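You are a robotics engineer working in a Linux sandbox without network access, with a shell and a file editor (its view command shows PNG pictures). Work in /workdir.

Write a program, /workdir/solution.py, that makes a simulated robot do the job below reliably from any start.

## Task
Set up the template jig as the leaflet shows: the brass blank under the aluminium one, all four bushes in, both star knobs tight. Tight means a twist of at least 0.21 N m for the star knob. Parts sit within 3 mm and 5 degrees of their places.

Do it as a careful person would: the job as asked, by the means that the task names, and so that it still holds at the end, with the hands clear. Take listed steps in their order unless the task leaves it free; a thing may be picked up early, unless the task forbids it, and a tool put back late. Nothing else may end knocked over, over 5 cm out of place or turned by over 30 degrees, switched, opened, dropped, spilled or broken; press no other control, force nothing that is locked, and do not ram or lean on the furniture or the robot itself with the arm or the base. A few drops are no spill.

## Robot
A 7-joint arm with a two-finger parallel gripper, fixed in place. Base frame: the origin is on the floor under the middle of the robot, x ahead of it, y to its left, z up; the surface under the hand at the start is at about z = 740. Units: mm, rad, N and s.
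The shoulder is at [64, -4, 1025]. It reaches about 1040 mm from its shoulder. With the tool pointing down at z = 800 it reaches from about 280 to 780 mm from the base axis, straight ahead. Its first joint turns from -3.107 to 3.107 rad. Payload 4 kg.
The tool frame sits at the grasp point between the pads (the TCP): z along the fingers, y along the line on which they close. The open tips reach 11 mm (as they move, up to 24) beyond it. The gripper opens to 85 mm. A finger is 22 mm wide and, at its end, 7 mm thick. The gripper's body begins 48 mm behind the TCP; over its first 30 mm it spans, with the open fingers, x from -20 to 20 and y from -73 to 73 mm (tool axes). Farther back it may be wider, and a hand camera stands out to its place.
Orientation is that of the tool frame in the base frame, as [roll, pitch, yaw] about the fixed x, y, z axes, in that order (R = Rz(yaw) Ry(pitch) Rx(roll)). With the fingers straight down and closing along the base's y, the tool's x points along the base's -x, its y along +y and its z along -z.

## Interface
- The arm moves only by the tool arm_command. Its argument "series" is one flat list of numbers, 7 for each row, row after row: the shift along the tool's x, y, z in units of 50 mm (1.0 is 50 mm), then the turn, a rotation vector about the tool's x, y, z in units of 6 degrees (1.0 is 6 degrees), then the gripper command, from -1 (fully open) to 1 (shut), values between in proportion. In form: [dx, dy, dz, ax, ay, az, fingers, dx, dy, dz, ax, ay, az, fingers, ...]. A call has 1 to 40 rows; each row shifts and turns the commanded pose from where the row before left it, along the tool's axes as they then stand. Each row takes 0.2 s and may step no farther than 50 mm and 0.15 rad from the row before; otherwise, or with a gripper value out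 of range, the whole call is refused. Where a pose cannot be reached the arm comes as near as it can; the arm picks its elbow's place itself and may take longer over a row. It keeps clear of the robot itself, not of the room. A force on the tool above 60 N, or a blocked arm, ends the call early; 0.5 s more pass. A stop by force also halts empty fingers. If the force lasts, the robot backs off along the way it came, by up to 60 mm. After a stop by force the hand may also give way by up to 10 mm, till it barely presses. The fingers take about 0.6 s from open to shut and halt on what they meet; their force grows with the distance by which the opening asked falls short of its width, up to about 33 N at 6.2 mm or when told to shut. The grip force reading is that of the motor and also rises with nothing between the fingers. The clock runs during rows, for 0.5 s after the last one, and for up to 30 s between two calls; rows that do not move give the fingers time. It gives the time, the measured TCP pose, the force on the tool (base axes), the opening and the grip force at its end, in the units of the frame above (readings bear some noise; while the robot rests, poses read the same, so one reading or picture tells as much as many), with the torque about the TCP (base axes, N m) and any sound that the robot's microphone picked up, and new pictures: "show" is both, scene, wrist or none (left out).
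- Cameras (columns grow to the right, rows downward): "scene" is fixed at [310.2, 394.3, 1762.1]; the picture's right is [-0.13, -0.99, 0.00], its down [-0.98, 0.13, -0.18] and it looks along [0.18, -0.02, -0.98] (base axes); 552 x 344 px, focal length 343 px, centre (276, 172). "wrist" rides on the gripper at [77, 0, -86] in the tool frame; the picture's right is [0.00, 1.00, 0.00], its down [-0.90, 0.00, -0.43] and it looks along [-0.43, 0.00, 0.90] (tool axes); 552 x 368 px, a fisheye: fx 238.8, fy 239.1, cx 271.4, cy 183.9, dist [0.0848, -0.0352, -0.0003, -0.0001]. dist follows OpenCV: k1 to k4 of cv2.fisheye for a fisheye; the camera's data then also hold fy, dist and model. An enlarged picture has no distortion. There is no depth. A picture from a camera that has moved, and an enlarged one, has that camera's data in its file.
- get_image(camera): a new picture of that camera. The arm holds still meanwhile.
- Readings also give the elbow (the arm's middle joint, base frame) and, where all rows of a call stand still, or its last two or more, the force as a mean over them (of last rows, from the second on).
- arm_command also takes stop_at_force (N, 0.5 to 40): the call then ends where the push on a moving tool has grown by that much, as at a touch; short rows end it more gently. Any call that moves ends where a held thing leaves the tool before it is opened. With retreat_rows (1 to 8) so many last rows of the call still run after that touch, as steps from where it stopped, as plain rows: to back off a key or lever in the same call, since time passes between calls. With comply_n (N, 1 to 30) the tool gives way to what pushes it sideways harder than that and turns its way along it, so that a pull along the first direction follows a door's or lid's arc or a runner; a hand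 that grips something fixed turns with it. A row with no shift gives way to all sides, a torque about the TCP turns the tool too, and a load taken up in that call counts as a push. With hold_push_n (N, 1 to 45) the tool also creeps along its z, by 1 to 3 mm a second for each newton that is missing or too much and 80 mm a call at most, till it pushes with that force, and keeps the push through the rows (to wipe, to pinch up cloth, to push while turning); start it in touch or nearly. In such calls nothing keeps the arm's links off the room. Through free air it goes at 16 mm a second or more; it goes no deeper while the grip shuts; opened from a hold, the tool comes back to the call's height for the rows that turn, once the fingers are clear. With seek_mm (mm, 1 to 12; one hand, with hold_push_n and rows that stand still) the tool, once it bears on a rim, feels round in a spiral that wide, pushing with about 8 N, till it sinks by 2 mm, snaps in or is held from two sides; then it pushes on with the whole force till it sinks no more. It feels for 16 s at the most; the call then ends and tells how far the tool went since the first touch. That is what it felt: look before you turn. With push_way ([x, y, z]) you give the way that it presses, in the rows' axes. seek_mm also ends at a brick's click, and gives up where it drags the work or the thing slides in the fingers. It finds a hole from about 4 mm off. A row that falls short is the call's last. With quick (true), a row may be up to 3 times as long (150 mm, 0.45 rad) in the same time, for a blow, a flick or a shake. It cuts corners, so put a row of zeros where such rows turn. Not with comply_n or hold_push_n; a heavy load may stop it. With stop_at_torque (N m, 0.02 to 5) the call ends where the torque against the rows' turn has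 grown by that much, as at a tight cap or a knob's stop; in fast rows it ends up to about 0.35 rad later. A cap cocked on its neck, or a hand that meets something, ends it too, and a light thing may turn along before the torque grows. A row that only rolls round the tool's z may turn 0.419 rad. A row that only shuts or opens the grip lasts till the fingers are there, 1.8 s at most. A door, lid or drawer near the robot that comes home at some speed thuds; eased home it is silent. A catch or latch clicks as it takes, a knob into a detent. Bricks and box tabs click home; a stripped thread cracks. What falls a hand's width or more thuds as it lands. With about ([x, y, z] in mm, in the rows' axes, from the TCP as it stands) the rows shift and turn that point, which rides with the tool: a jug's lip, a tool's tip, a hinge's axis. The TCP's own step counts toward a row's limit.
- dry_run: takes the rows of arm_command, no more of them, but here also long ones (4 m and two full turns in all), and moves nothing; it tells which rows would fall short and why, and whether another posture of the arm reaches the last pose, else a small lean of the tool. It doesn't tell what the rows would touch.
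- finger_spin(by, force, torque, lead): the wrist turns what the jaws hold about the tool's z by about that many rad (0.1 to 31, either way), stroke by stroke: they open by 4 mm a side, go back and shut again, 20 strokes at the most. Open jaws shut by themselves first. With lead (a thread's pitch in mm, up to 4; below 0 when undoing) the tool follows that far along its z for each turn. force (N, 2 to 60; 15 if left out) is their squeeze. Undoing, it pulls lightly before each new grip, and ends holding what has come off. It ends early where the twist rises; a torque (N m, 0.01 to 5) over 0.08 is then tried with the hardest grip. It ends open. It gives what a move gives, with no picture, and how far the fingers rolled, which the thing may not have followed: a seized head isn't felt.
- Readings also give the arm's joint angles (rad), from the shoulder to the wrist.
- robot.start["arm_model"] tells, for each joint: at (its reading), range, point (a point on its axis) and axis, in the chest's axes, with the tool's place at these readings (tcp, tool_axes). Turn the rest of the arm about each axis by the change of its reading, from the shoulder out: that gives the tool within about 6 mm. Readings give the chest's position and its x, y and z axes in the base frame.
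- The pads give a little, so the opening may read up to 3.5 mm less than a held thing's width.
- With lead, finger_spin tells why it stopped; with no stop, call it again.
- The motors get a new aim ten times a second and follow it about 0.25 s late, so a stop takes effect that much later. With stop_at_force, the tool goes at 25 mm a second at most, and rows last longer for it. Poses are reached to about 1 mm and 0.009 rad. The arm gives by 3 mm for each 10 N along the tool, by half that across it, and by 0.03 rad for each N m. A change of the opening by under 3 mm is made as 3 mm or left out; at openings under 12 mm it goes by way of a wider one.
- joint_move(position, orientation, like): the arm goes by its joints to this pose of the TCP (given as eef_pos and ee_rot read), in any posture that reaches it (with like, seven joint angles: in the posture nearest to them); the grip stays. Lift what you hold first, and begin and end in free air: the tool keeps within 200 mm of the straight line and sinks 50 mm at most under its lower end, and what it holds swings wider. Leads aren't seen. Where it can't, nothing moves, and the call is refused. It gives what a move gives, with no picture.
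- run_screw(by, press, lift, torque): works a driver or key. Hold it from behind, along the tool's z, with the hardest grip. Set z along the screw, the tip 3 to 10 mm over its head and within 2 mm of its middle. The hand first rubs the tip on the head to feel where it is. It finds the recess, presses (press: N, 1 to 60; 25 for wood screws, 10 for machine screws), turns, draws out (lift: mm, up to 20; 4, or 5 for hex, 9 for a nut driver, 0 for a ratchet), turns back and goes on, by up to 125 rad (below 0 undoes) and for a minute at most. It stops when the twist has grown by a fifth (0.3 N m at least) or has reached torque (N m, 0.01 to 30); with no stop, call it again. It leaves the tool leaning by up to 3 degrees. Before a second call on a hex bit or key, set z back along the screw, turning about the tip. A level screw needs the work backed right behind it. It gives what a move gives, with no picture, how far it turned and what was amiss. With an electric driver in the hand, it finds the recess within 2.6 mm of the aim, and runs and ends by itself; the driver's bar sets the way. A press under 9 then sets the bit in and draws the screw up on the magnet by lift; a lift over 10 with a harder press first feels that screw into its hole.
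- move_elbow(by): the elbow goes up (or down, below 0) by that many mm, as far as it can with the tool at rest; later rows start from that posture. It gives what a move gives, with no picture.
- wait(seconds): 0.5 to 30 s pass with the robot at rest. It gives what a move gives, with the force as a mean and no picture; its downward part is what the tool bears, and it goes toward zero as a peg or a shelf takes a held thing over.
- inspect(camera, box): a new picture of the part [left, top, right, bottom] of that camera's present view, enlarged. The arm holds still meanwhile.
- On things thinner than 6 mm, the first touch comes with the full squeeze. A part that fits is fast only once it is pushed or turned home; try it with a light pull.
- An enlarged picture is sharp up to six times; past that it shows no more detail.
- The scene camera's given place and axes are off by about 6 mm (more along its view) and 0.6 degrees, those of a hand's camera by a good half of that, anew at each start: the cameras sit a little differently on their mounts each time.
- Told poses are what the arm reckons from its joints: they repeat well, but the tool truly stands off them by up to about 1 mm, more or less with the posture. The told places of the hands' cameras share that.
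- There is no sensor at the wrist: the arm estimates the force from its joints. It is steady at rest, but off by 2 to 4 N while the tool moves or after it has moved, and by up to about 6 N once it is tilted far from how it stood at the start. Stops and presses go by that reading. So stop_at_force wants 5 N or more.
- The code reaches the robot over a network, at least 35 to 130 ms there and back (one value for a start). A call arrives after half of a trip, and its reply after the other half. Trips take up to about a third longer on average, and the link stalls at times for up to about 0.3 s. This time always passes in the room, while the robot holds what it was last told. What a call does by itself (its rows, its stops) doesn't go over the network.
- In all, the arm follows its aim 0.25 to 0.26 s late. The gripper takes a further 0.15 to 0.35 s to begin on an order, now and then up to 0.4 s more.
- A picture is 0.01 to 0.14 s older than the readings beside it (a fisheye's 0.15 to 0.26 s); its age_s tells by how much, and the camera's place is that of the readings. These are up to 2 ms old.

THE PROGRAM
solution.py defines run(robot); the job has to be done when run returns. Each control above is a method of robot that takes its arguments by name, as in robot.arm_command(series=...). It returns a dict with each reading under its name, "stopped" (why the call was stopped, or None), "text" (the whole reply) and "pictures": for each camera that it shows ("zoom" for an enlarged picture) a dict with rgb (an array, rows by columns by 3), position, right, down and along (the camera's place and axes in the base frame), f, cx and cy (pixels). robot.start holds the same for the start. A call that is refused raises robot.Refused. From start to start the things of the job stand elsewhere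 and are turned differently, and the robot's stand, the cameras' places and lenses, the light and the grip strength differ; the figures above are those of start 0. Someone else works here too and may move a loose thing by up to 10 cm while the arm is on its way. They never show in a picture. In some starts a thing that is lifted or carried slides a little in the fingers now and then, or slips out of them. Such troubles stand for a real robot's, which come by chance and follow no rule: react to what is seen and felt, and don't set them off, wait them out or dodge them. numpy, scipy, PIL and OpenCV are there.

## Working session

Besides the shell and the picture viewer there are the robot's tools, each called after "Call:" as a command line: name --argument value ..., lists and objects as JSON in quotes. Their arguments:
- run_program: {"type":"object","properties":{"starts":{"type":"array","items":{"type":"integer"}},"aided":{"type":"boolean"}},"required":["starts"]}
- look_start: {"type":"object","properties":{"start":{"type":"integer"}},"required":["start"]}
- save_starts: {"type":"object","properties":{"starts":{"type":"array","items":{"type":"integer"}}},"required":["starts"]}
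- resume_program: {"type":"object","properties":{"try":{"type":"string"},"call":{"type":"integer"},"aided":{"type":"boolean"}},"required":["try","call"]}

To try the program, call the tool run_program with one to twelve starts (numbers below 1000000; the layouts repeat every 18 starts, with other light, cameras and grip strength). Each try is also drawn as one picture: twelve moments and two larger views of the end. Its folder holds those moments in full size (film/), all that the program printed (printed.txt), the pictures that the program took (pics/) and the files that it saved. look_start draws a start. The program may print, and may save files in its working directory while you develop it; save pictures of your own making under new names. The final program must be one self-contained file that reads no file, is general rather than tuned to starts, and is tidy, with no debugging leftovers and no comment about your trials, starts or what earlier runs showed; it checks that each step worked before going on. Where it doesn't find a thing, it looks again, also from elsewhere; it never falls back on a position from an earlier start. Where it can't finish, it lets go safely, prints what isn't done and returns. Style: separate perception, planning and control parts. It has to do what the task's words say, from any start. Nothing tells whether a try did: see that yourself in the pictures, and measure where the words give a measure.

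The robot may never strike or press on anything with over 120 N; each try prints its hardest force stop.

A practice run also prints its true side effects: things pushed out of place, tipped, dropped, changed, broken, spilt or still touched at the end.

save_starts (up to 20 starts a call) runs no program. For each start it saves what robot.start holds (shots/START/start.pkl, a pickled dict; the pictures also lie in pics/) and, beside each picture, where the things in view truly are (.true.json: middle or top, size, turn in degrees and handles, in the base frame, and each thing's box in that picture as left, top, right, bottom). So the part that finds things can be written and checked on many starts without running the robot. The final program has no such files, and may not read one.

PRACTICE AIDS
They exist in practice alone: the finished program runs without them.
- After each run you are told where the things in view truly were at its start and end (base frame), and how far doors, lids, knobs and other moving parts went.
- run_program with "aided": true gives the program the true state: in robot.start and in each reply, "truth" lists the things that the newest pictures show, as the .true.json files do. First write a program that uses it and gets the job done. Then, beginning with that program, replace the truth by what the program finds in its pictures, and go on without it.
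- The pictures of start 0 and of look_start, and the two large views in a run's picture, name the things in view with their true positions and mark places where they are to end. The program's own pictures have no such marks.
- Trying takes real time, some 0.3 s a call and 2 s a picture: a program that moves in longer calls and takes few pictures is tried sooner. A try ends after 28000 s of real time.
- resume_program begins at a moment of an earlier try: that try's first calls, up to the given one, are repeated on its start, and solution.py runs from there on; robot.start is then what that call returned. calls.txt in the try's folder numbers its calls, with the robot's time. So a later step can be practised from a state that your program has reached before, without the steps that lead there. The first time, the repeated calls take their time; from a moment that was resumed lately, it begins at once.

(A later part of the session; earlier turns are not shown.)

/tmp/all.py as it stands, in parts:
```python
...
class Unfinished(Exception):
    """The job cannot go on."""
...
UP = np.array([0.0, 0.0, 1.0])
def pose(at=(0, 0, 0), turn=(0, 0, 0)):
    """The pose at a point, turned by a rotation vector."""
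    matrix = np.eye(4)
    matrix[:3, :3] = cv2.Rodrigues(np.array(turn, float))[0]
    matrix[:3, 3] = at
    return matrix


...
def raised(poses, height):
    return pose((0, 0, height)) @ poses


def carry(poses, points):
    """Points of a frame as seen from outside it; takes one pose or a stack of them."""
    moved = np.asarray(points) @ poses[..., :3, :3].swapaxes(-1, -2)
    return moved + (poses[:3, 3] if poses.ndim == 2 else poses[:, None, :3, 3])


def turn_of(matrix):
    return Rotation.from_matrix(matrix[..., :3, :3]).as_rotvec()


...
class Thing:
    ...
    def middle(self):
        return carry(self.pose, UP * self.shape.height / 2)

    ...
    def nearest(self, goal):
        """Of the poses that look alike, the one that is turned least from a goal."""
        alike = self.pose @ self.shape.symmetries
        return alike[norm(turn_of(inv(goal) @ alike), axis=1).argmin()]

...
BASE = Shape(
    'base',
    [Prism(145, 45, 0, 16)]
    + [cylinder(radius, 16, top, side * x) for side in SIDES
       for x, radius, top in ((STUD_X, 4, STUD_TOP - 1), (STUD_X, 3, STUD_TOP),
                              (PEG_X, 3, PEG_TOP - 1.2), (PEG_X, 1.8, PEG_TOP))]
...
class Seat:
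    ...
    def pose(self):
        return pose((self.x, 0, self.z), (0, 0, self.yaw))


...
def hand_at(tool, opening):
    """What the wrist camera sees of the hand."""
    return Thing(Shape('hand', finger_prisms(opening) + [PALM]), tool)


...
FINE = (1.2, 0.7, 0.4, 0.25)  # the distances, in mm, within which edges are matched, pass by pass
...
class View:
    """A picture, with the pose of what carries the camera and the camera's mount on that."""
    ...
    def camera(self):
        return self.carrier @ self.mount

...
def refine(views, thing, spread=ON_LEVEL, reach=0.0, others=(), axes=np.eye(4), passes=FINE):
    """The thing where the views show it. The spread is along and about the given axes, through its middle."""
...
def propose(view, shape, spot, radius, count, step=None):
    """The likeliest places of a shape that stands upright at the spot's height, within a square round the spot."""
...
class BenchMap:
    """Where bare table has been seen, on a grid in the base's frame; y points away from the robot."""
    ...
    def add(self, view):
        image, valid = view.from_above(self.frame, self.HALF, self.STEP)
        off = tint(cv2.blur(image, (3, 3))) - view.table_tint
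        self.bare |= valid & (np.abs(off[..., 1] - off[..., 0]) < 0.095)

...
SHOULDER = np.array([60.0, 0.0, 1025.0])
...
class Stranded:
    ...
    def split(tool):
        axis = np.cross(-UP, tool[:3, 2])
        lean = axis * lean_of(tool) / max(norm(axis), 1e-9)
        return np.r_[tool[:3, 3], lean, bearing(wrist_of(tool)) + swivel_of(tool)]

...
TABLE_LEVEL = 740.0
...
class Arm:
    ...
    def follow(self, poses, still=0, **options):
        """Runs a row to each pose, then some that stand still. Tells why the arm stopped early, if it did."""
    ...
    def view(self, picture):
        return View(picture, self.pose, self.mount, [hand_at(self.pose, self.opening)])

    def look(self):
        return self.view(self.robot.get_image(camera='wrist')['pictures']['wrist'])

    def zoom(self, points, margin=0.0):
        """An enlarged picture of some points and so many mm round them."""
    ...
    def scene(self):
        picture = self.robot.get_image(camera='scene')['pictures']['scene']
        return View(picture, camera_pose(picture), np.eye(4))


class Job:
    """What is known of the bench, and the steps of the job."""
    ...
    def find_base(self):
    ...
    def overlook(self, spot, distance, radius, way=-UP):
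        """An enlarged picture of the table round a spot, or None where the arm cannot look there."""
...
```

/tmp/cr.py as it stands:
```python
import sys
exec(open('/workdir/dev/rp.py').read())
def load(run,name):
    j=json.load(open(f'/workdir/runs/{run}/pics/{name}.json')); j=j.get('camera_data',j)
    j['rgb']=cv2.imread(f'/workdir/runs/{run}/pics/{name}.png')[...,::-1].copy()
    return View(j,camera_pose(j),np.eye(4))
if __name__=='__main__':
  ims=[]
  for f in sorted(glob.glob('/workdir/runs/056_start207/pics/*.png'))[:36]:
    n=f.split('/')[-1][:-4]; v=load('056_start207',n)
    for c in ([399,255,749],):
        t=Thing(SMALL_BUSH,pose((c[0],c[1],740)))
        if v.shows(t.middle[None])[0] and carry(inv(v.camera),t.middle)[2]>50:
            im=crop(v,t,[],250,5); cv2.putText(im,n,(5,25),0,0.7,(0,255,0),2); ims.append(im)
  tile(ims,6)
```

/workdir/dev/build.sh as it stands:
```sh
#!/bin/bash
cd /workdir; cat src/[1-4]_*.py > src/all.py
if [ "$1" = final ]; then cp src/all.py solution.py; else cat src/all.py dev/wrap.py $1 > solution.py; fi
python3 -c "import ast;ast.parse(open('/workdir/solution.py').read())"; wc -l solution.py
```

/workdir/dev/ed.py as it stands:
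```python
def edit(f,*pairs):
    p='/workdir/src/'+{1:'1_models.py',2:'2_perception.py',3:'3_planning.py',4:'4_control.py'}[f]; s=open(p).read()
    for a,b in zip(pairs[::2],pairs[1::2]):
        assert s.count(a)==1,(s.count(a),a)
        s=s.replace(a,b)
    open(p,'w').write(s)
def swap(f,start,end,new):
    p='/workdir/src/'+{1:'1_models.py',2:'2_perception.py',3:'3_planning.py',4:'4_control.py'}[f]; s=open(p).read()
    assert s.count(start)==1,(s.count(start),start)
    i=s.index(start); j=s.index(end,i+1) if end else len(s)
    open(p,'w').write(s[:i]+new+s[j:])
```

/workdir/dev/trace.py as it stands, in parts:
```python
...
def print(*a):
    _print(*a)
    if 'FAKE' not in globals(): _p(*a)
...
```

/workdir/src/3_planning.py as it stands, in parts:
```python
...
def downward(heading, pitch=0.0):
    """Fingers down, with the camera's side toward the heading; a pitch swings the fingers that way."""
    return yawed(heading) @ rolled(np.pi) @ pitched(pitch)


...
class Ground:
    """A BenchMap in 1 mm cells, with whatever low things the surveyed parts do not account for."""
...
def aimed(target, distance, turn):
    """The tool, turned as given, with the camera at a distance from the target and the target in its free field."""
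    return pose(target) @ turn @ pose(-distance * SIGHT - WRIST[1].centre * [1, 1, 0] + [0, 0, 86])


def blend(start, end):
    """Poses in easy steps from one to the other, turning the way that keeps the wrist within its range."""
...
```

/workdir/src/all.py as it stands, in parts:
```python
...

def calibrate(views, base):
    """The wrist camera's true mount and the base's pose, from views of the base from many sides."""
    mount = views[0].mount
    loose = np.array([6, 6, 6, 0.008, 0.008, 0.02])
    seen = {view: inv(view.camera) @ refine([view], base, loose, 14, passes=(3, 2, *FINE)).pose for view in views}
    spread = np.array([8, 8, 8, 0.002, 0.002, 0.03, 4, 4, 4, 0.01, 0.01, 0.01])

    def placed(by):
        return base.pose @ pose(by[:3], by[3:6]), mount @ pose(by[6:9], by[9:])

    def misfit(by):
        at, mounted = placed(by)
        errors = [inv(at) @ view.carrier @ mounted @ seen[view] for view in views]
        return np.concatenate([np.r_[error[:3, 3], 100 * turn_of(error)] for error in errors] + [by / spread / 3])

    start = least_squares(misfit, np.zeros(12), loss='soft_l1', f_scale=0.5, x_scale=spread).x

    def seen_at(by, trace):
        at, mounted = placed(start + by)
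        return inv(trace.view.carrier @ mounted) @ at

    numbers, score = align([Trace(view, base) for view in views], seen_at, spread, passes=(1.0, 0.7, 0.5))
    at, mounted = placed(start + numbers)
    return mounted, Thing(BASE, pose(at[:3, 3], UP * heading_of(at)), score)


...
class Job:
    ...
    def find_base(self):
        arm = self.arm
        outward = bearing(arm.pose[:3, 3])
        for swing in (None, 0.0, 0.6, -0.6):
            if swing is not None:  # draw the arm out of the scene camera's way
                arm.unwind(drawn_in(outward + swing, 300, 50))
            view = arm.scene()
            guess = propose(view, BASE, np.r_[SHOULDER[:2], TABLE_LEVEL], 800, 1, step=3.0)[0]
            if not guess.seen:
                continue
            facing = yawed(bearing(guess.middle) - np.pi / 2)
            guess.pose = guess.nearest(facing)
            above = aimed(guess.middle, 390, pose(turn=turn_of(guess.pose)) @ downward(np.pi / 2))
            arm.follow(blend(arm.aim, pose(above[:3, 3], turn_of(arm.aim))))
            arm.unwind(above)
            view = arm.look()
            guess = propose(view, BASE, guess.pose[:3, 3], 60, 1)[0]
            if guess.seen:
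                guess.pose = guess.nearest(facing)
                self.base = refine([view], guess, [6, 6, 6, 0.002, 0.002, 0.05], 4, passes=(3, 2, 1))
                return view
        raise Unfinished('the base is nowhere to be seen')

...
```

```bash
cd /workdir; export OMP_NUM_THREADS=1; cat dev/ed.py; cat > /tmp/e.py <<'E'
import sys; sys.path.insert(0,'/workdir/dev')
from ed import edit
edit(2,'''def calibrate(views, base):
    """The wrist camera's true mount and the base's pose, from views of the base from many sides."""
    mount = views[0].mount
    loose = np.array([6, 6, 6, 0.008, 0.008, 0.02])
    seen = {view: inv(view.camera) @ refine([view], base, loose, 14, passes=(3, 2, *FINE)).pose for view in views}
    spread = np.array([8, 8, 8, 0.002, 0.002, 0.03, 4, 4, 4, 0.01, 0.01, 0.01])
''','''def at_any_depth(view, thing, spread, reach):
    """A thing as a camera shows it that may sit well forward or back of where it is told to."""
    guesses = [Thing(thing.shape, pose(depth * view.camera[:3, 2]) @ thing.pose) for depth in range(-24, 25, 6)]
    return max((refine([view], guess, spread, reach, passes=(3, 2, *FINE)) for guess in guesses),
               key=lambda found: found.score)


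def calibrate(views, base):
    """The wrist camera's true mount and the base's pose, from views of the base from many sides."""
    mount = views[0].mount
    seen = {view: inv(view.camera) @ at_any_depth(view, base, [6, 6, 6, 0.008, 0.008, 0.02], 20).pose for view in views}
    spread = np.array([8, 8, 12, 0.002, 0.002, 0.03, 4, 4, 8, 0.01, 0.01, 0.01])
''')
edit(4,'''            guess = propose(view, BASE, guess.pose[:3, 3], 60, 1)[0]
            if guess.seen:
                guess.pose = guess.nearest(facing)
                self.base = refine([view], guess, [6, 6, 6, 0.002, 0.002, 0.05], 4, passes=(3, 2, 1))
                return view
''','''            guess = propose(view, BASE, guess.pose[:3, 3], 60, 1)[0]
            guess.pose = guess.nearest(facing)
            self.base = at_any_depth(view, guess, [6, 6, 6, 0.002, 0.002, 0.05], 8)
            if self.base.seen:
                return view
''')
E
python /tmp/e.py
cat > /tmp/mk2.py <<'E'
import pickle
L=pickle.load(open('/tmp/cal_logs.pkl','rb')); D=pickle.load(open('/tmp/cal_data.pkl','rb')); out={}
for n in list(D):
    log=L.pop(n); reading=None; views=[]
    for name,kw,o in log:
        if 'eef_pos' in o: reading={k:o[k] for k in ('eef_pos','ee_rot','opening')}
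        if name in('get_image','inspect') and 'scene' not in o['pictures']: views.append((reading,list(o['pictures'].values())[0]))
    out[n]=(views[:8],D[n][1],D[n][2])
    pickle.dump(out.pop(n),open(f'/tmp/cal/{n}.pkl','wb'))
E
mkdir -p /tmp/cal; python /tmp/mk2.py; rm /tmp/cal_logs.pkl /tmp/cal_data.pkl
cat > /tmp/stress.py <<'E'
exec(open('/tmp/cr.py').read().split("if __name__")[0])
part=int(sys.argv[1]); rng=np.random.default_rng(part)
for f in sorted(glob.glob('/tmp/cal/*.pkl'))[part::2][:int(sys.argv[2])]:
    views,mount,base=pickle.load(open(f,'rb'))
    err=np.r_[rng.uniform(-8,8,2),rng.choice([-1,1])*rng.uniform(10,22),np.radians(rng.uniform(-.9,.9,3))]
    told=mount@inv(pose(err[:3],err[3:])); V=[]
    for r,p in views:
        tool=pose(r['eef_pos'],Rotation.from_euler('xyz',r['ee_rot']).as_rotvec()); V.append(View(p,tool,told,[hand_at(tool,r['opening'])]))
    t=time.time()
    g=propose(V[0],BASE,np.r_[base[:2,3]+rng.uniform(-15,15,2),740],60,1)[0]; s0=g.score; g.pose=g.nearest(base)
    b=at_any_depth(V[0],g,[6,6,6,.002,.002,.05],8)
    m,B=calibrate(V[2:],b); d=inv(mount)@m; e=inv(base)@B.pose
    print(f[9:-4],err[:3].round(),f'{s0:.2f} {b.score:.2f} {B.score:.2f}',f'mount {norm(d[:3,3]):.2f} {np.degrees(norm(turn_of(d))):.2f} base {norm(e[:3,3]):.2f} {time.time()-t:.0f}s','BAD' if norm(d[:3,3])>.5 or not (b.seen and B.seen) else '',flush=True)
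E
(python /tmp/stress.py 0 20 > /tmp/s0.txt 2>&1 & python /tmp/stress.py 1 20 > /tmp/s1.txt 2>&1; wait); cat /tmp/s0.txt /tmp/s1.txt
```

```text
def edit(f,*pairs):
    p='/workdir/src/'+{1:'1_models.py',2:'2_perception.py',3:'3_planning.py',4:'4_control.py'}[f]; s=open(p).read()
    for a,b in zip(pairs[::2],pairs[1::2]):
        assert s.count(a)==1,(s.count(a),a)
        s=s.replace(a,b)
    open(p,'w').write(s)
def swap(f,start,end,new):
    p='/workdir/src/'+{1:'1_models.py',2:'2_perception.py',3:'3_planning.py',4:'4_control.py'}[f]; s=open(p).read()
    assert s.count(start)==1,(s.count(start),start)
    i=s.index(start); j=s.index(end,i+1) if end else len(s)
    open(p,'w').write(s[:i]+new+s[j:])
100 [  2.  -4. -10.] 0.65 0.65 0.62 mount 0.08 0.05 base 0.01 4s 
102 [  7.   5. -10.] 0.54 0.68 0.67 mount 0.01 0.00 base 0.01 4s 
104 [  1.  -3. -10.] 0.74 0.65 0.62 mount 0.04 0.03 base 0.02 3s 
106 [  8.   8. -18.] 0.45 0.64 0.65 mount 0.05 0.03 base 0.01 3s 
108 [  0.  -3. -21.] 0.44 0.69 0.68 mount 0.07 0.08 base 0.03 3s 
110 [ -3.  -2. -21.] 0.44 0.67 0.65 mount 0.04 0.01 base 0.01 3s 
112 [ -4.   6. -14.] 0.43 0.65 0.65 mount 0.14 0.07 base 0.03 3s 
114 [ -2.  -5. -11.] 0.80 0.70 0.69 mount 0.06 0.02 base 0.04 3s 
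116 [-2. -6. 21.] 0.50 0.63 0.63 mount 0.10 0.01 base 0.06 3s 
118 [ 8.  7. 16.] 0.51 0.64 0.61 mount 0.03 0.05 base 0.04 3s 
120 [ 4.  3. 11.] 0.66 0.69 0.67 mount 0.01 0.01 base 0.01 3s 
122 [ 8.  7. 12.] 0.61 0.68 0.67 mount 0.06 0.01 base 0.01 3s 
124 [ 5.  7. 16.] 0.58 0.72 0.69 mount 0.02 0.03 base 0.01 3s 
126 [ -8.   4. -10.] 0.49 0.66 0.65 mount 0.07 0.02 base 0.02 4s 
128 [ -7.  -2. -22.] 0.51 0.65 0.63 mount 0.03 0.03 base 0.01 4s 
130 [ -6.  -3. -17.] 0.44 0.63 0.57 mount 0.05 0.01 base 0.04 4s 
132 [ 5.  2. 14.] 0.49 0.70 0.65 mount 0.12 0.06 base 0.04 3s 
134 [ 7. -7. 20.] 0.50 0.71 0.65 mount 0.13 0.05 base 0.04 3s 
136 [ 2. -4. 21.] 0.55 0.67 0.69 mount 0.16 0.05 base 0.05 3s 
138 [-0.  8. 19.] 0.54 0.63 0.63 mount 0.14 0.03 base 0.03 3s 
101 [  0.   7. -21.] 0.39 0.71 0.65 mount 0.19 0.11 base 0.03 4s 
103 [ -8.   4. -16.] 0.38 0.63 0.63 mount 0.08 0.03 base 0.02 4s 
105 [-2. -5. 19.] 0.50 0.69 0.65 mount 0.07 0.02 base 0.01 3s 
107 [  1.  -4. -12.] 0.58 0.64 0.61 mount 0.03 0.04 base 0.02 3s 
109 [  2.   7. -16.] 0.50 0.73 0.69 mount 0.04 0.03 base 0.01 3s 
111 [ -4.   5. -16.] 0.46 0.66 0.58 mount 0.08 0.03 base 0.01 3s 
113 [ 5. -5. 12.] 0.52 0.68 0.64 mount 0.24 0.18 base 0.12 3s 
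115 [-4. -8. 18.] 0.49 0.65 0.56 mount 0.33 0.08 base 0.28 3s 
117 [ 5.  7. 16.] 0.51 0.65 0.64 mount 0.04 0.01 base 0.02 3s 
119 [  7.   5. -21.] 0.38 0.68 0.66 mount 0.04 0.01 base 0.01 3s 
121 [ -7.   5. -15.] 0.43 0.72 0.66 mount 0.14 0.08 base 0.04 3s 
123 [ -4.  -1. -11.] 0.62 0.68 0.66 mount 0.01 0.01 base 0.00 3s 
125 [  6.   2. -14.] 0.52 0.72 0.69 mount 0.09 0.04 base 0.03 3s 
127 [-7. -4. 19.] 0.46 0.60 0.59 mount 0.08 0.05 base 0.02 3s 
129 [ -1.   1. -19.] 0.48 0.68 0.67 mount 0.07 0.03 base 0.02 4s 
131 [-3. -3. 14.] 0.54 0.64 0.62 mount 0.09 0.02 base 0.06 3s 
133 [ 2.  7. 16.] 0.52 0.67 0.62 mount 0.08 0.02 base 0.05 3s 
135 [ 5. -3. 19.] 0.53 0.71 0.69 mount 0.06 0.03 base 0.06 3s 
137 [ 6. -6. 12.] 0.52 0.64 0.62 mount 0.19 0.08 base 0.07 3s 
139 [ 2.  3. 16.] 0.52 0.66 0.64 mount 0.07 0.01 base 0.02 3s 
```

```bash
cd /workdir; export OMP_NUM_THREADS=1; cat > /tmp/scene.py <<'E'
exec(open('/tmp/cr.py').read().split("if __name__")[0])
import os
part=int(sys.argv[1]); seen=set()
for f in sorted(glob.glob('/workdir/runs/0[3-5]*/pics/001_scene.png'),reverse=True):
    run=f.split('/')[-3]; n=int(run.split('start')[-1])
    if n in seen or n%2!=part: continue
    seen.add(n)
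    v=load(run,'001_scene'); out=[]
    for d in (-60,-40,-20,0,20,40,60):
        g=propose(v,BASE,np.r_[SHOULDER[:2],TABLE_LEVEL+d],800,2,step=3.0); out.append((g[0].score,g[1].score,g[0].middle[:2]))
    print(n,n%18,' '.join(f'{o[0]:.2f}' for o in out),'2nd',f'{max(o[1] for o in out):.2f}',out[3][2].round(),flush=True)
E
(timeout 560 python /tmp/scene.py 0 > /tmp/s0.txt 2>&1 & timeout 560 python /tmp/scene.py 1 > /tmp/s1.txt 2>&1; wait); cat /tmp/s0.txt /tmp/s1.txt | sort -k6 -n | head -40; cat /tmp/s0.txt /tmp/s1.txt | wc -l
```

```text
216 0 0.29 0.29 0.30 0.28 0.29 0.30 0.30 2nd 0.29 [ 777. -411.]
110 2 0.30 0.31 0.31 0.30 0.29 0.30 0.33 2nd 0.32 [ 237. -747.]
154 10 0.26 0.27 0.33 0.40 0.67 0.31 0.29 2nd 0.29 [507. 285.]
200 2 0.39 0.42 0.51 0.48 0.41 0.42 0.32 2nd 0.35 [ 255. -447.]
111 3 0.41 0.59 0.53 0.52 0.51 0.42 0.29 2nd 0.31 [ 297. -465.]
128 2 0.37 0.43 0.55 0.57 0.43 0.31 0.31 2nd 0.34 [ 258. -447.]
234 0 0.44 0.50 0.66 0.62 0.45 0.37 0.33 2nd 0.33 [504. 261.]
119 11 0.27 0.41 0.54 0.63 0.36 0.26 0.28 2nd 0.31 [501. 219.]
131 5 0.32 0.42 0.47 0.63 0.89 0.52 0.32 2nd 0.35 [507. 273.]
109 1 0.30 0.38 0.47 0.65 0.64 0.37 0.41 2nd 0.34 [ 267. -486.]
217 1 0.34 0.42 0.69 0.66 0.43 0.30 0.28 2nd 0.33 [ 261. -498.]
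156 12 0.37 0.42 0.44 0.67 0.58 0.39 0.34 2nd 0.34 [510. 261.]
125 17 0.28 0.42 0.48 0.68 0.68 0.44 0.44 2nd 0.36 [ 273. -477.]
127 1 0.41 0.47 0.50 0.72 0.68 0.45 0.35 2nd 0.35 [ 261. -513.]
147 3 0.38 0.51 0.53 0.72 1.00 0.68 0.45 2nd 0.35 [ 318. -459.]
201 3 0.29 0.31 0.44 0.72 0.36 0.37 0.29 2nd 0.34 [ 309. -453.]
228 12 0.43 0.52 0.56 0.75 0.88 0.71 0.44 2nd 0.36 [498. 264.]
153 9 0.29 0.42 0.40 0.76 0.42 0.40 0.33 2nd 0.32 [492. 267.]
233 17 0.32 0.46 0.49 0.76 0.46 0.43 0.35 2nd 0.34 [ 270. -495.]
149 5 0.27 0.36 0.44 0.77 0.79 0.42 0.42 2nd 0.35 [510. 267.]
220 4 0.49 0.50 0.78 0.77 0.45 0.35 0.31 2nd 0.33 [480. 258.]
120 12 0.45 0.50 0.51 0.78 0.97 0.51 0.43 2nd 0.37 [498. 276.]
113 5 0.49 0.51 0.56 0.79 0.75 0.52 0.46 2nd 0.35 [501. 258.]
126 0 0.45 0.54 0.54 0.79 0.99 0.64 0.44 2nd 0.38 [513. 270.]
133 7 0.60 0.68 0.94 0.79 0.55 0.36 0.36 2nd 0.34 [ 249. -507.]
112 4 0.46 0.50 0.53 0.80 0.89 0.56 0.36 2nd 0.38 [504. 261.]
140 14 0.50 0.50 0.63 0.80 0.82 0.47 0.36 2nd 0.37 [ 264. -510.]
155 11 0.49 0.52 0.97 0.80 0.43 0.35 0.32 2nd 0.36 [510. 198.]
148 4 0.47 0.53 0.55 0.81 0.93 0.54 0.37 2nd 0.39 [510. 255.]
210 12 0.56 0.51 0.93 0.81 0.47 0.41 0.32 2nd 0.38 [507. 252.]
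150 6 0.59 0.65 1.00 0.82 0.48 0.37 0.34 2nd 0.39 [ 306. -489.]
208 10 0.45 0.49 0.53 0.82 0.92 0.49 0.38 2nd 0.33 [507. 276.]
213 15 0.49 0.53 0.73 0.82 0.56 0.38 0.32 2nd 0.32 [ 255. -501.]
116 8 0.50 0.51 0.68 0.84 0.64 0.40 0.35 2nd 0.39 [ 303. -459.]
123 15 0.46 0.56 0.60 0.84 0.95 0.56 0.40 2nd 0.40 [ 249. -516.]
221 5 0.50 0.57 0.55 0.85 0.91 0.56 0.42 2nd 0.39 [504. 255.]
224 8 0.47 0.50 0.62 0.85 0.76 0.46 0.40 2nd 0.39 [ 303. -459.]
115 7 0.54 0.54 0.87 0.86 0.59 0.40 0.34 2nd 0.38 [ 255. -483.]
205 7 0.56 0.59 0.72 0.86 0.68 0.47 0.40 2nd 0.35 [ 270. -498.]
107 17 0.50 0.54 0.56 0.87 0.90 0.49 0.38 2nd 0.34 [ 252. -498.]
86
```

```bash
cd /workdir; export OMP_NUM_THREADS=1; cat > /tmp/e.py <<'E'
import sys; sys.path.insert(0,'/workdir/dev')
from ed import edit,swap
edit(2,'''def at_any_depth(''','''def spot_base(view, spot):
    """Roughly where the scene camera shows the base, within reach of a spot on the table's level."""
    guesses = [propose(view, BASE, spot + depth * UP, 800, 1, step=3.0)[0] for depth in range(-40, 41, 20)]
    best = max(guesses, key=lambda guess: guess.score)  # the camera's height is not known well
    return Thing(BASE, raised(best.pose, spot[2] - best.pose[2, 3]), best.score)


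def at_any_depth(''')
edit(4,'''            view = arm.scene()
            guess = propose(view, BASE, np.r_[SHOULDER[:2], TABLE_LEVEL], 800, 1, step=3.0)[0]
''','''            guess = spot_base(arm.scene(), np.r_[SHOULDER[:2], TABLE_LEVEL])
''')
swap(4,'''    def calibrate(self):''','''    def overlook(''','''    def circle_base(self, farther):
        """Wide and close pictures of the base from all sides."""
        arm = self.arm
        wide, close = [self.find_base()], []
        level = pose(turn=turn_of(self.base.pose))
        for heading, pitch, distance, along in CALIBRATION_VIEWS:
            target = carry(self.base.pose, [along, 0, 16])
            tool = aimed(target, distance + farther, level @ downward(heading * np.pi, pitch))
            if arm.follow(blend(arm.aim, tool), still=3):
                raise Unfinished('the arm cannot move freely over the base')
            if distance > 300:
                wide.append(arm.look())
            else:
                close.append(arm.zoom(self.base.outline, 10))
        return wide, close

    def calibrate(self):
        """Learns how the camera sits on the hand, where exactly the base is, and where the walls are."""
        for farther in (0, 20):
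            wide, close = self.circle_base(farther)
            mount, self.base = calibrate(close, self.base)
            if self.base.seen:
                break
        else:
            raise Unfinished('the views of the base do not agree')
        self.arm.mount, self.bench = mount, BenchMap(self.base.pose)
        for view in wide:
            view.mount = mount
            self.bench.add(view)
        self.ground = Ground(self.bench, [])

''')
edit(4,'''SURVEY_SPOTS =''','''CALIBRATION_VIEWS = (  # heading in half turns, pitch, distance, and the point looked at along the base
    (0.5, 0.6, 390, 0), (0.5, 0.2, 260, 0), (0, 0.05, 200, 40), (0, 0.65, 230, 0),
    (0.5, 0.7, 200, 0), (1, 0.05, 200, -40), (1, 0.55, 230, 0))
SURVEY_SPOTS =''')
E
python /tmp/e.py; awk 'length>120' src/[1-4]*.py; grep -n "def drawn_in" -A8 src/3_planning.py; sed -n 456,485p src/3_planning.py; cat dev/wrap.py; cat dev/inject.py | head -50
```

```text
21:def drawn_in(outward, radius, height):
22-    """Fingers down, so far out from the shoulder and so high over it."""
23-    return pose(SHOULDER) @ yawed(outward) @ pose((radius, 0, height)) @ downward(0)
24-
25-
26-def lean_of(tools):
27-    return np.arccos(np.clip(-tools[..., 2, 2], -1, 1))
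28-
29-
def blend(start, end):
    """Poses in easy steps from one to the other, turning the way that keeps the wrist within its range."""
    def split(tool):
        axis = np.cross(-UP, tool[:3, 2])
        lean = axis * lean_of(tool) / max(norm(axis), 1e-9)
        return np.r_[tool[:3, 3], lean, bearing(wrist_of(tool)) + swivel_of(tool)]

    first, last = split(start), split(end)
    change = last - first
    rows = max(norm(change[:3]) / 35, norm(change[3:6]) / 0.08 + abs(change[6]) / 0.14, 1)
    return [pose(at[:3], at[3:6]) @ downward(at[6]) for at in np.linspace(first, last, int(np.ceil(rows)) + 1)[1:]]


def route(terrain, start, end, points):
    """Poses that lead up from the start, across over all that stands on the bench, and down to the end."""
    def through(*stops):
        path = np.array([start] + [step for pair in zip((start, *stops), (*stops, end)) for step in blend(*pair)])
        dense = np.concatenate([path] + [path[:-1] + share * (path[1:] - path[:-1]) for share in (1 / 3, 2 / 3)])
        lowest = carry(dense, points)[..., 2].min(1) - terrain.ground.frame[2, 3]
        rises = np.maximum(terrain.rises(dense, points)[-1], KNOB.height - lowest)
        open_air = rises < Ground.WALL / 2
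        path[:, 2, 3] = np.maximum(path[:, 2, 3], (dense[:, 2, 3] + rises + 12)[open_air].max(initial=0))
        return 1000 * np.count_nonzero(~open_air) + path[:, 2, 3].min() + 40 * len(stops), path

    hub = terrain.ground.frame[:3, 3] * [1, 1, 0] + UP * max(start[2, 3], end[2, 3])
    over_hub = [pose(hub, turn_of(tool)) for tool in (start, end)]
    _, path = min(through(), through(over_hub[0]), through(over_hub[1]), through(*over_hub), key=lambda way: way[0])
    climb = blend(start, path[0]) + [path[0]] if path[0][2, 3] > start[2, 3] + 1 else []
    sink = [path[-1]] + blend(path[-1], end) if path[-1][2, 3] > end[2, 3] + 1 else []
    return climb + list(path[1:]) + sink


# ---------------------------------------------------------------- dev wrapper (not in the final file)
import pickle as _pk, time as _time, traceback as _tb
np.set_printoptions(precision=2, suppress=True, linewidth=200)
_run = run
class _Rec:
    def __init__(s, robot):
        s.r = robot; s.start = robot.start; s.Refused = robot.Refused; s.log = [('start', {}, dict(robot.start))]
    def __getattr__(s, name):
        f = getattr(s.r, name)
        def call(**kw):
            try: out = f(**kw)
            except s.r.Refused as e:
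                s.log.append((name, kw, {'refused': str(e)})); raise
            s.log.append((name, kw, dict(out))); return out
        return call
def run(robot):
    global REC
    REC = rec = _Rec(robot); t0 = _time.time(); c0 = _time.process_time()
    try: _run(rec)
    except Exception: print(_tb.format_exc()[-900:])
    finally:
        _pk.dump(rec.log, open('log.pkl', 'wb'))
        print('calls', len(rec.log), 'real', round(_time.time() - t0), 'cpu', round(_time.process_time() - c0))
# fault injection for practice only: lets the held part go somewhere on its way
_RNG=None; _DONE=set(); _travel=Job.travel; _fill=Job.fill
def _fill2(s,seat): s._seat=seat; return _fill(s,seat)
Job.fill=_fill2
def _travel2(s,goal):
    global _RNG
    if _RNG is None: _RNG=np.random.default_rng(int(s.arm.lens['rgb'].sum())+SEED)
    if s.held and s._seat not in _DONE:
        _DONE.add(s._seat)
        if _RNG.random()<CHANCE.get(s.held.shape.name,0.5):
            arm=s.arm; pts=np.vstack([hand_points(round(arm.opening),0),carry(s.held.pose,s.held.shape.shell)])
            path=route(s.terrain(),arm.aim,goal,pts); k=int(np.clip(_RNG.uniform(-0.1,1.15),0,1)*len(path))
            arm.follow(path[:max(k-2,0)]); s.check_hold(); arm.aim_fingers(s.transfer.grasp.width+12); arm.follow(path[max(k-2,0):k+1],still=2)
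            arm.follow([raised(arm.aim,10)]); arm.grip(0); _p('DROP',s.held.shape.name,k,len(path),arm.pose[:3,3]); s.check_hold()
    _travel(s,goal)
Job.travel=_travel2
SEED=5; CHANCE={}
```

```bash
cd /workdir; cat > /tmp/retry.py <<'E'
_cal=calibrate; _N=[]
def calibrate(v,b):
    m,B=_cal(v,b); _N.append(1); print('calibration',len(_N),(inv(v[0].mount)@m)[:3,3],B.pose[:3,3],round(B.score,2))
    if len(_N)==1 and abs(inv(v[0].mount)@m)[2,3]<11: B.score=0
    return m,B
_sv=Job.survey
def _sv2(s):
    _sv(s)
    if len(_N)>1: print(len(s.loose),'loose'); raise Unfinished('test over')
Job.survey=_sv2
E
dev/build.sh "dev/trace.py /tmp/retry.py"
```

```text
2082 solution.py
```

Call:
run_program --starts '[231,216,110,213]'

```text
start 231: the program ran to its end; ended at 1043 s after 340 calls; force stops 0; side effects: none; picture: runs/060_start231/film.png
truly, at the start (base frame, mm): locating pin middle [522.0, -541.0, 766.0], turned 180.0 degrees; locating pin middle [478.0, -541.0, 766.0], turned 180.0 degrees; brown backing board middle [190.0, -658.0, 755.0], turned -180.0 degrees; brass blank middle [5.0, -486.0, 753.0], turned -180.0 degrees; long aluminium blank middle [5.0, -661.0, 753.0], turned -178.0 degrees; red drill template middle [5.0, -572.0, 756.0], turned -180.0 degrees; large drill bush middle [532.0, -397.0, 749.0], turned -58.0 degrees; small drill bush middle [180.0, -586.0, 749.0], turned -101.0 degrees; small drill bush middle [157.0, -446.0, 749.0], turned 107.0 degrees; large drill bush middle [287.0, -401.0, 749.0], turned 58.0 degrees; blue heel spacer middle [321.0, -609.0, 750.0], turned -34.0 degrees; strap clamp middle [409.0, -673.0, 745.0], turned -128.0 degrees; blue heel spacer middle [231.0, -398.0, 750.0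], turned -120.0 degrees; strap clamp middle [330.0, -366.0, 745.0], turned 94.0 degrees; star knob middle [572.0, -486.0, 754.0], turned -144.0 degrees; star knob middle [557.0, -646.0, 754.0], turned -143.0 degrees
truly, at the end (base frame, mm): locating pin middle [313.0, -502.0, 767.0], turned 179.0 degrees; locating pin middle [207.0, -502.0, 767.0], turned 179.0 degrees; brown backing board middle [260.0, -501.0, 759.0], turned 180.0 degrees; brass blank middle [260.0, -501.0, 763.0], turned -180.0 degrees; long aluminium blank middle [260.0, -502.0, 766.0], turned 180.0 degrees; red drill template middle [260.0, -502.0, 772.0], turned 180.0 degrees; large drill bush middle [294.0, -502.0, 777.0], turned 135.0 degrees; small drill bush middle [271.0, -502.0, 777.0], turned -102.0 degrees; small drill bush middle [250.0, -502.0, 777.0], turned 106.0 degrees; large drill bush middle [226.0, -502.0, 777.0], turned 58.0 degrees; blue heel spacer middle [386.0, -502.0, 766.0], turned -37.0 degrees; strap clamp middle [360.0, -502.0, 781.0], turned 0.0 degrees; strap clamp middle [160.0, -501.0, 781.0], turned -180.0 degrees; star knob middle [160.0, -501.0, 801.0], turned -161.0 degrees; star knob middle [360.0, -501.0, 801.0], turned -161.0 degrees; brass thumb nut middle [-130.0, -569.0, 746.0], turned -90.0 degrees
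calibration 1 [ 0.69  0.51 12.85] [ 259.92 -501.32  739.93] 0.69
Trying again: the large bush slipped out of the fingers.
Trying again: the large bush had to be pushed into the open.
The jig is set up and both knobs are tight.
calls 341 real 692 cpu 110

start 216: the program ran to its end; ended at 145 s after 55 calls; force stops 0; side effects: none; picture: runs/060_start216/film.png
truly, at the start (base frame, mm): locating pin middle [541.0, 522.0, 766.0], turned -90.0 degrees; locating pin middle [541.0, 478.0, 766.0], turned -90.0 degrees; brown backing board middle [658.0, 190.0, 755.0], turned -90.0 degrees; brass blank middle [486.0, 5.0, 753.0], turned -90.0 degrees; long aluminium blank middle [658.0, 5.0, 753.0], turned -90.0 degrees; red drill template middle [572.0, 5.0, 756.0], turned -90.0 degrees; large drill bush middle [587.0, 370.0, 749.0], turned 58.0 degrees; small drill bush middle [576.0, 164.0, 749.0], turned -75.0 degrees; small drill bush middle [381.0, 234.0, 749.0], turned -55.0 degrees; large drill bush middle [463.0, 453.0, 749.0], turned -131.0 degrees; blue heel spacer middle [513.0, 561.0, 750.0], turned -80.0 degrees; strap clamp middle [305.0, 448.0, 745.0], turned 88.0 degrees; blue heel spacer middle [418.0, 529.0, 750.0], turned 122.0 degrees; strap clamp middle [641.0, 273.0, 745.0], turned 98.0 degrees; star knob middle [646.0, 403.0, 754.0], turned -127.0 degrees; star knob middle [334.0, 301.0, 754.0], turned -38.0 degrees
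truly, at the end (base frame, mm): locating pin middle [541.0, 522.0, 766.0], turned -90.0 degrees; locating pin middle [541.0, 478.0, 766.0], turned -90.0 degrees; brown backing board middle [658.0, 190.0, 755.0], turned -90.0 degrees; brass blank middle [486.0, 5.0, 753.0], turned -90.0 degrees; long aluminium blank middle [658.0, 5.0, 753.0], turned -90.0 degrees; red drill template middle [572.0, 5.0, 756.0], turned -90.0 degrees; large drill bush middle [587.0, 370.0, 749.0], turned 58.0 degrees; large drill bush middle [463.0, 453.0, 749.0], turned -131.0 degrees; blue heel spacer middle [513.0, 561.0, 750.0], turned -80.0 degrees; strap clamp middle [305.0, 448.0, 745.0], turned 88.0 degrees; blue heel spacer middle [418.0, 529.0, 750.0], turned 122.0 degrees; strap clamp middle [641.0, 273.0, 745.0], turned 98.0 degrees; star knob middle [646.0, 403.0, 754.0], turned -127.0 degrees; star knob middle [334.0, 301.0, 754.0], turned -38.0 degrees; template jig leaflet middle [860.0, 296.0, 873.0], turned -90.0 degrees
calibration 1 [ 0.35 -1.18 -4.33] [501.08 260.1  739.7 ] 0.67
calibration 2 [ 0.32 -1.51 -4.62] [500.97 260.   739.67] 0.69
16 loose
Stopping: test over.
Not done: locating pin not in place; locating pin not in place; backing board not in place; brass blank not in place; aluminium blank not in place; drill template not in place; small bush not in place; small bush not in place; large bush not in place; large bush not in place; heel spacer not in place; heel spacer not in place; strap clamp not in place; strap clamp not in place; star knob not in place; star knob not in place; star knob not tight; star knob not tight
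calls 56 real 127 cpu 52

start 110: the program ran to its end; ended at 147 s after 55 calls; force stops 0; side effects: none; picture: runs/060_start110/film.png
truly, at the start (base frame, mm): locating pin middle [522.0, -491.0, 766.0], turned 180.0 degrees; locating pin middle [478.0, -491.0, 766.0], turned 180.0 degrees; brown backing board middle [190.0, -608.0, 755.0], turned 180.0 degrees; brass blank middle [5.0, -436.0, 753.0], turned 180.0 degrees; long aluminium blank middle [5.0, -608.0, 753.0], turned 180.0 degrees; red drill template middle [5.0, -522.0, 756.0], turned 180.0 degrees; large drill bush middle [383.0, -361.0, 749.0], turned -144.0 degrees; small drill bush middle [548.0, -650.0, 749.0], turned -147.0 degrees; small drill bush middle [318.0, -631.0, 749.0], turned -99.0 degrees; large drill bush middle [591.0, -500.0, 749.0], turned 167.0 degrees; blue heel spacer middle [578.0, -583.0, 750.0], turned 73.0 degrees; strap clamp middle [393.0, -649.0, 745.0], turned -19.0 degrees; blue heel spacer middle [586.0, -355.0, 750.0], turned 159.0 degrees; strap clamp middle [494.0, -579.0, 745.0], turned 27.0 degrees; star knob middle [263.0, -313.0, 754.0], turned 43.0 degrees; star knob middle [390.0, -253.0, 754.0], turned 48.0 degrees
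truly, at the end (base frame, mm): locating pin middle [522.0, -491.0, 766.0], turned 180.0 degrees; locating pin middle [478.0, -491.0, 766.0], turned 180.0 degrees; brown backing board middle [190.0, -608.0, 755.0], turned 180.0 degrees; brass blank middle [5.0, -436.0, 753.0], turned 180.0 degrees; long aluminium blank middle [5.0, -608.0, 753.0], turned 180.0 degrees; red drill template middle [5.0, -522.0, 756.0], turned 180.0 degrees; large drill bush middle [383.0, -361.0, 749.0], turned -144.0 degrees; small drill bush middle [548.0, -650.0, 749.0], turned -147.0 degrees; small drill bush middle [318.0, -631.0, 749.0], turned -99.0 degrees; large drill bush middle [591.0, -500.0, 749.0], turned 167.0 degrees; blue heel spacer middle [578.0, -583.0, 750.0], turned 73.0 degrees; strap clamp middle [393.0, -649.0, 745.0], turned -19.0 degrees; blue heel spacer middle [586.0, -355.0, 750.0], turned 159.0 degrees; strap clamp middle [494.0, -579.0, 745.0], turned 27.0 degrees; star knob middle [263.0, -313.0, 754.0], turned 43.0 degrees; star knob middle [390.0, -253.0, 754.0], turned 48.0 degrees
calibration 1 [-0.59  0.58  1.09] [ 259.94 -451.2   739.56] 0.65
calibration 2 [-0.86  0.48  0.68] [ 259.86 -451.2   739.96] 0.67
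16 loose
Stopping: test over.
Not done: locating pin not in place; locating pin not in place; backing board not in place; brass blank not in place; aluminium blank not in place; drill template not in place; small bush not in place; small bush not in place; large bush not in place; large bush not in place; heel spacer not in place; heel spacer not in place; strap clamp not in place; strap clamp not in place; star knob not in place; star knob not in place; star knob not tight; star knob not tight
calls 56 real 128 cpu 51

start 213: the program ran to its end; ended at 145 s after 55 calls; force stops 0; side effects: none; picture: runs/060_start213/film.png
truly, at the start (base frame, mm): locating pin middle [522.0, -541.0, 766.0], turned 180.0 degrees; locating pin middle [478.0, -541.0, 766.0], turned 180.0 degrees; brown backing board middle [190.0, -658.0, 755.0], turned 180.0 degrees; brass blank middle [5.0, -486.0, 753.0], turned 180.0 degrees; long aluminium blank middle [5.0, -661.0, 753.0], turned -178.0 degrees; red drill template middle [5.0, -572.0, 756.0], turned 180.0 degrees; large drill bush middle [532.0, -398.0, 749.0], turned -58.0 degrees; small drill bush middle [180.0, -586.0, 749.0], turned -101.0 degrees; small drill bush middle [157.0, -446.0, 749.0], turned 107.0 degrees; large drill bush middle [287.0, -401.0, 749.0], turned 58.0 degrees; blue heel spacer middle [321.0, -609.0, 750.0], turned -34.0 degrees; strap clamp middle [408.0, -673.0, 745.0], turned -128.0 degrees; blue heel spacer middle [231.0, -398.0, 750.0], turned -120.0 degrees; strap clamp middle [330.0, -366.0, 745.0], turned 94.0 degrees; star knob middle [572.0, -486.0, 754.0], turned -144.0 degrees; star knob middle [556.0, -646.0, 754.0], turned -143.0 degrees
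truly, at the end (base frame, mm): locating pin middle [522.0, -541.0, 766.0], turned 180.0 degrees; locating pin middle [478.0, -541.0, 766.0], turned 180.0 degrees; brown backing board middle [190.0, -658.0, 755.0], turned 180.0 degrees; brass blank middle [5.0, -486.0, 753.0], turned 180.0 degrees; long aluminium blank middle [5.0, -661.0, 753.0], turned -178.0 degrees; red drill template middle [5.0, -572.0, 756.0], turned 180.0 degrees; large drill bush middle [532.0, -398.0, 749.0], turned -58.0 degrees; small drill bush middle [180.0, -586.0, 749.0], turned -101.0 degrees; small drill bush middle [157.0, -446.0, 749.0], turned 107.0 degrees; large drill bush middle [287.0, -401.0, 749.0], turned 58.0 degrees; blue heel spacer middle [321.0, -609.0, 750.0], turned -34.0 degrees; strap clamp middle [408.0, -673.0, 745.0], turned -128.0 degrees; blue heel spacer middle [231.0, -398.0, 750.0], turned -120.0 degrees; strap clamp middle [330.0, -366.0, 745.0], turned 94.0 degrees; star knob middle [572.0, -486.0, 754.0], turned -144.0 degrees; star knob middle [556.0, -646.0, 754.0], turned -143.0 degrees
calibration 1 [ 1.05 -2.02  2.97] [ 259.6  -501.26  739.62] 0.65
calibration 2 [ 1.34 -2.17  3.18] [ 259.48 -501.38  739.35] 0.65
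16 loose
Stopping: test over.
Not done: locating pin not in place; locating pin not in place; backing board not in place; brass blank not in place; aluminium blank not in place; drill template not in place; small bush not in place; small bush not in place; large bush not in place; large bush not in place; heel spacer not in place; heel spacer not in place; strap clamp not in place; strap clamp not in place; star knob not in place; star knob not in place; star knob not tight; star knob not tight
calls 56 real 115 cpu 43
```

View /workdir/runs/060_start231/film.png

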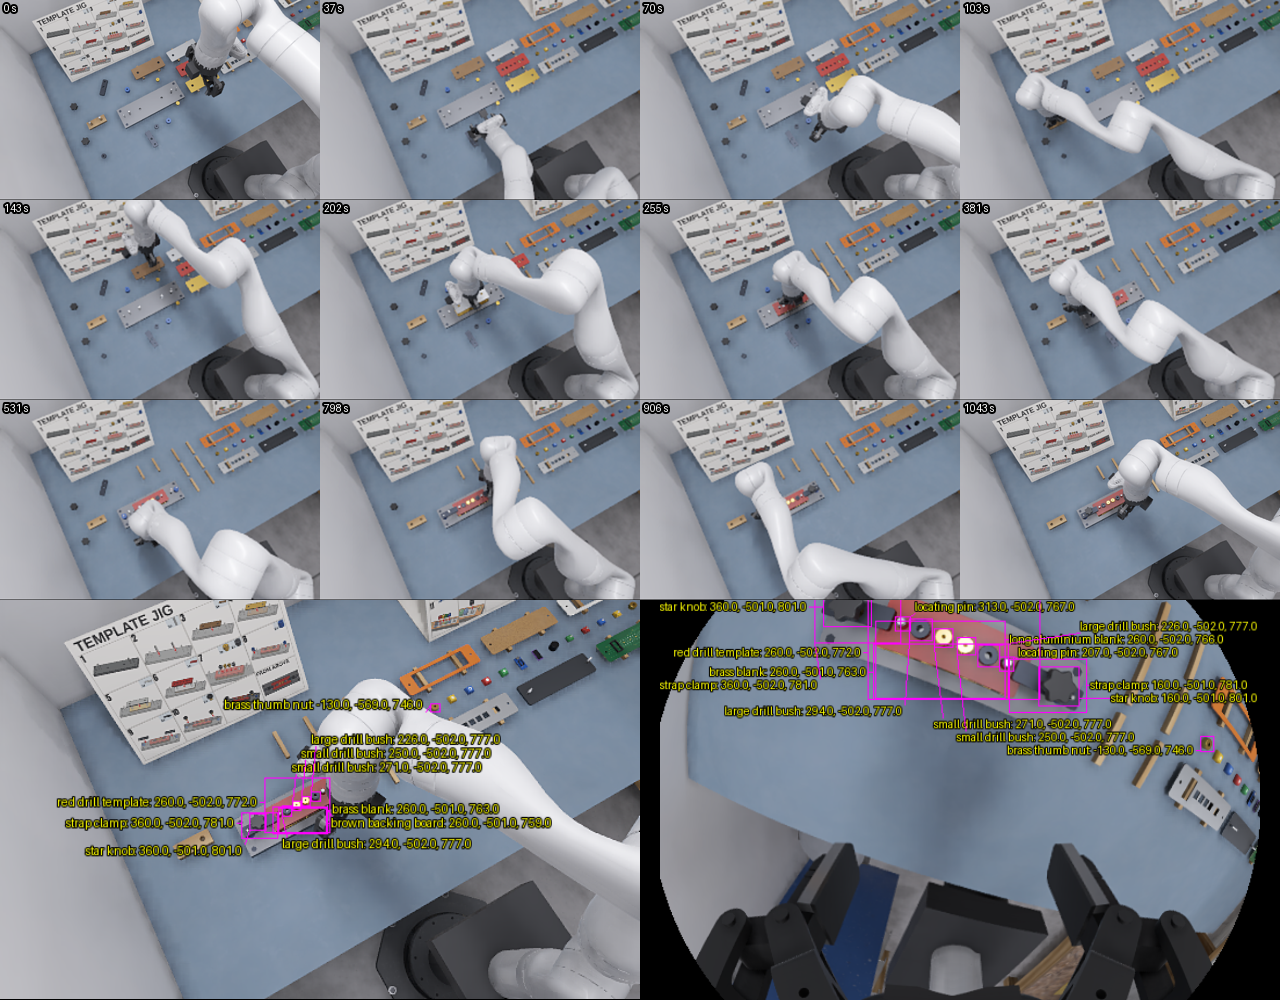

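```bash
cd /workdir; grep -n -A4 "PICK heel" runs/060_start231/trace.txt; grep -n "spin\|knob " runs/060_start231/trace.txt; dev/build.sh final; cp solution.py dev/vers/061_final.py; python -m pyflakes solution.py 2>&1 | head; awk 'length>120' solution.py
```

```text
61:#229 PICK heel spacer at [ 230.22 -398.15  749.87] tilt 0.0 cost 0.7 lean 0.0/0.0 play 6.0 short 0.0  sight 0.83
62-#235   hand 0.79 off [-0.57  0.07  0.24] [ 0. -0.  0.] guide 0.75 [-0.44 -0.39]
63-#238   down [-0.19  0.14 -0.47] of 40.1 F [-0.2, 1.5, 2.9] 
64-#242   back 0.83 off [ 0.45 -0.07 -0.06] [-0.  0. -0.]
65:#244 PICK heel spacer at [ 320.3  -609.1   749.87] tilt 0.0 cost 0.6 lean 0.0/0.0 play 6.0 short 0.0  sight 0.82
66-#250   hand 0.76 off [-0.47  0.02  0.29] [-0.  0.  0.] guide 0.55 [-0.27 -0.26]
67-#252   down [-0.64 -0.06 -0.4 ] of 40.1 F [-1.7, 1.8, 2.1] 
68-#256   back 0.86 off [-0.04 -0.69  0.03] [-0.   0.  -0.1]
69-#258 PICK strap clamp at [ 329.59 -365.93  744.94] tilt 0.0 cost 1.7 lean 0.0/0.0 play 6.0 short 0.0  sight 0.88 twin 0.72
77:#287 PICK star knob at [ 572.14 -485.54  754.01] tilt 0.0 cost 0.8 lean 0.0/0.0 play 6.0 short 0.0  sight 0.78 twin 0.40
81:#303   spin [ 159.8 -501.2  831.1] 16.406 None
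82:#304   spin [ 159.9 -501.2  828.7] 12.566 None
83:#305   spin [ 159.9 -501.   826.9] 8.762 the twist at the wrist rose to the torque asked fo
84:#309   knob 0.71 off [ 0.47  0.05 -0.38]
86:#314 PICK star knob at [ 555.93 -646.6   754.17] tilt 0.0 cost 2.4 lean 24.0/24.0 play 6.0 short 0.0  sight 0.93 twin 0.47
90:#329   spin [ 359.9 -501.1  831.1] 15.882 None
91:#330   spin [ 360.4 -501.3  828.3] 12.566 None
92:#331   spin [ 360.1 -501.4  826.6] 9.652 the twist at the wrist rose to the torque asked fo
93:#335   knob 0.77 off [-0.27  0.09 -0.3 ]
1977 solution.py
python3.13: No module named pyflakes
```

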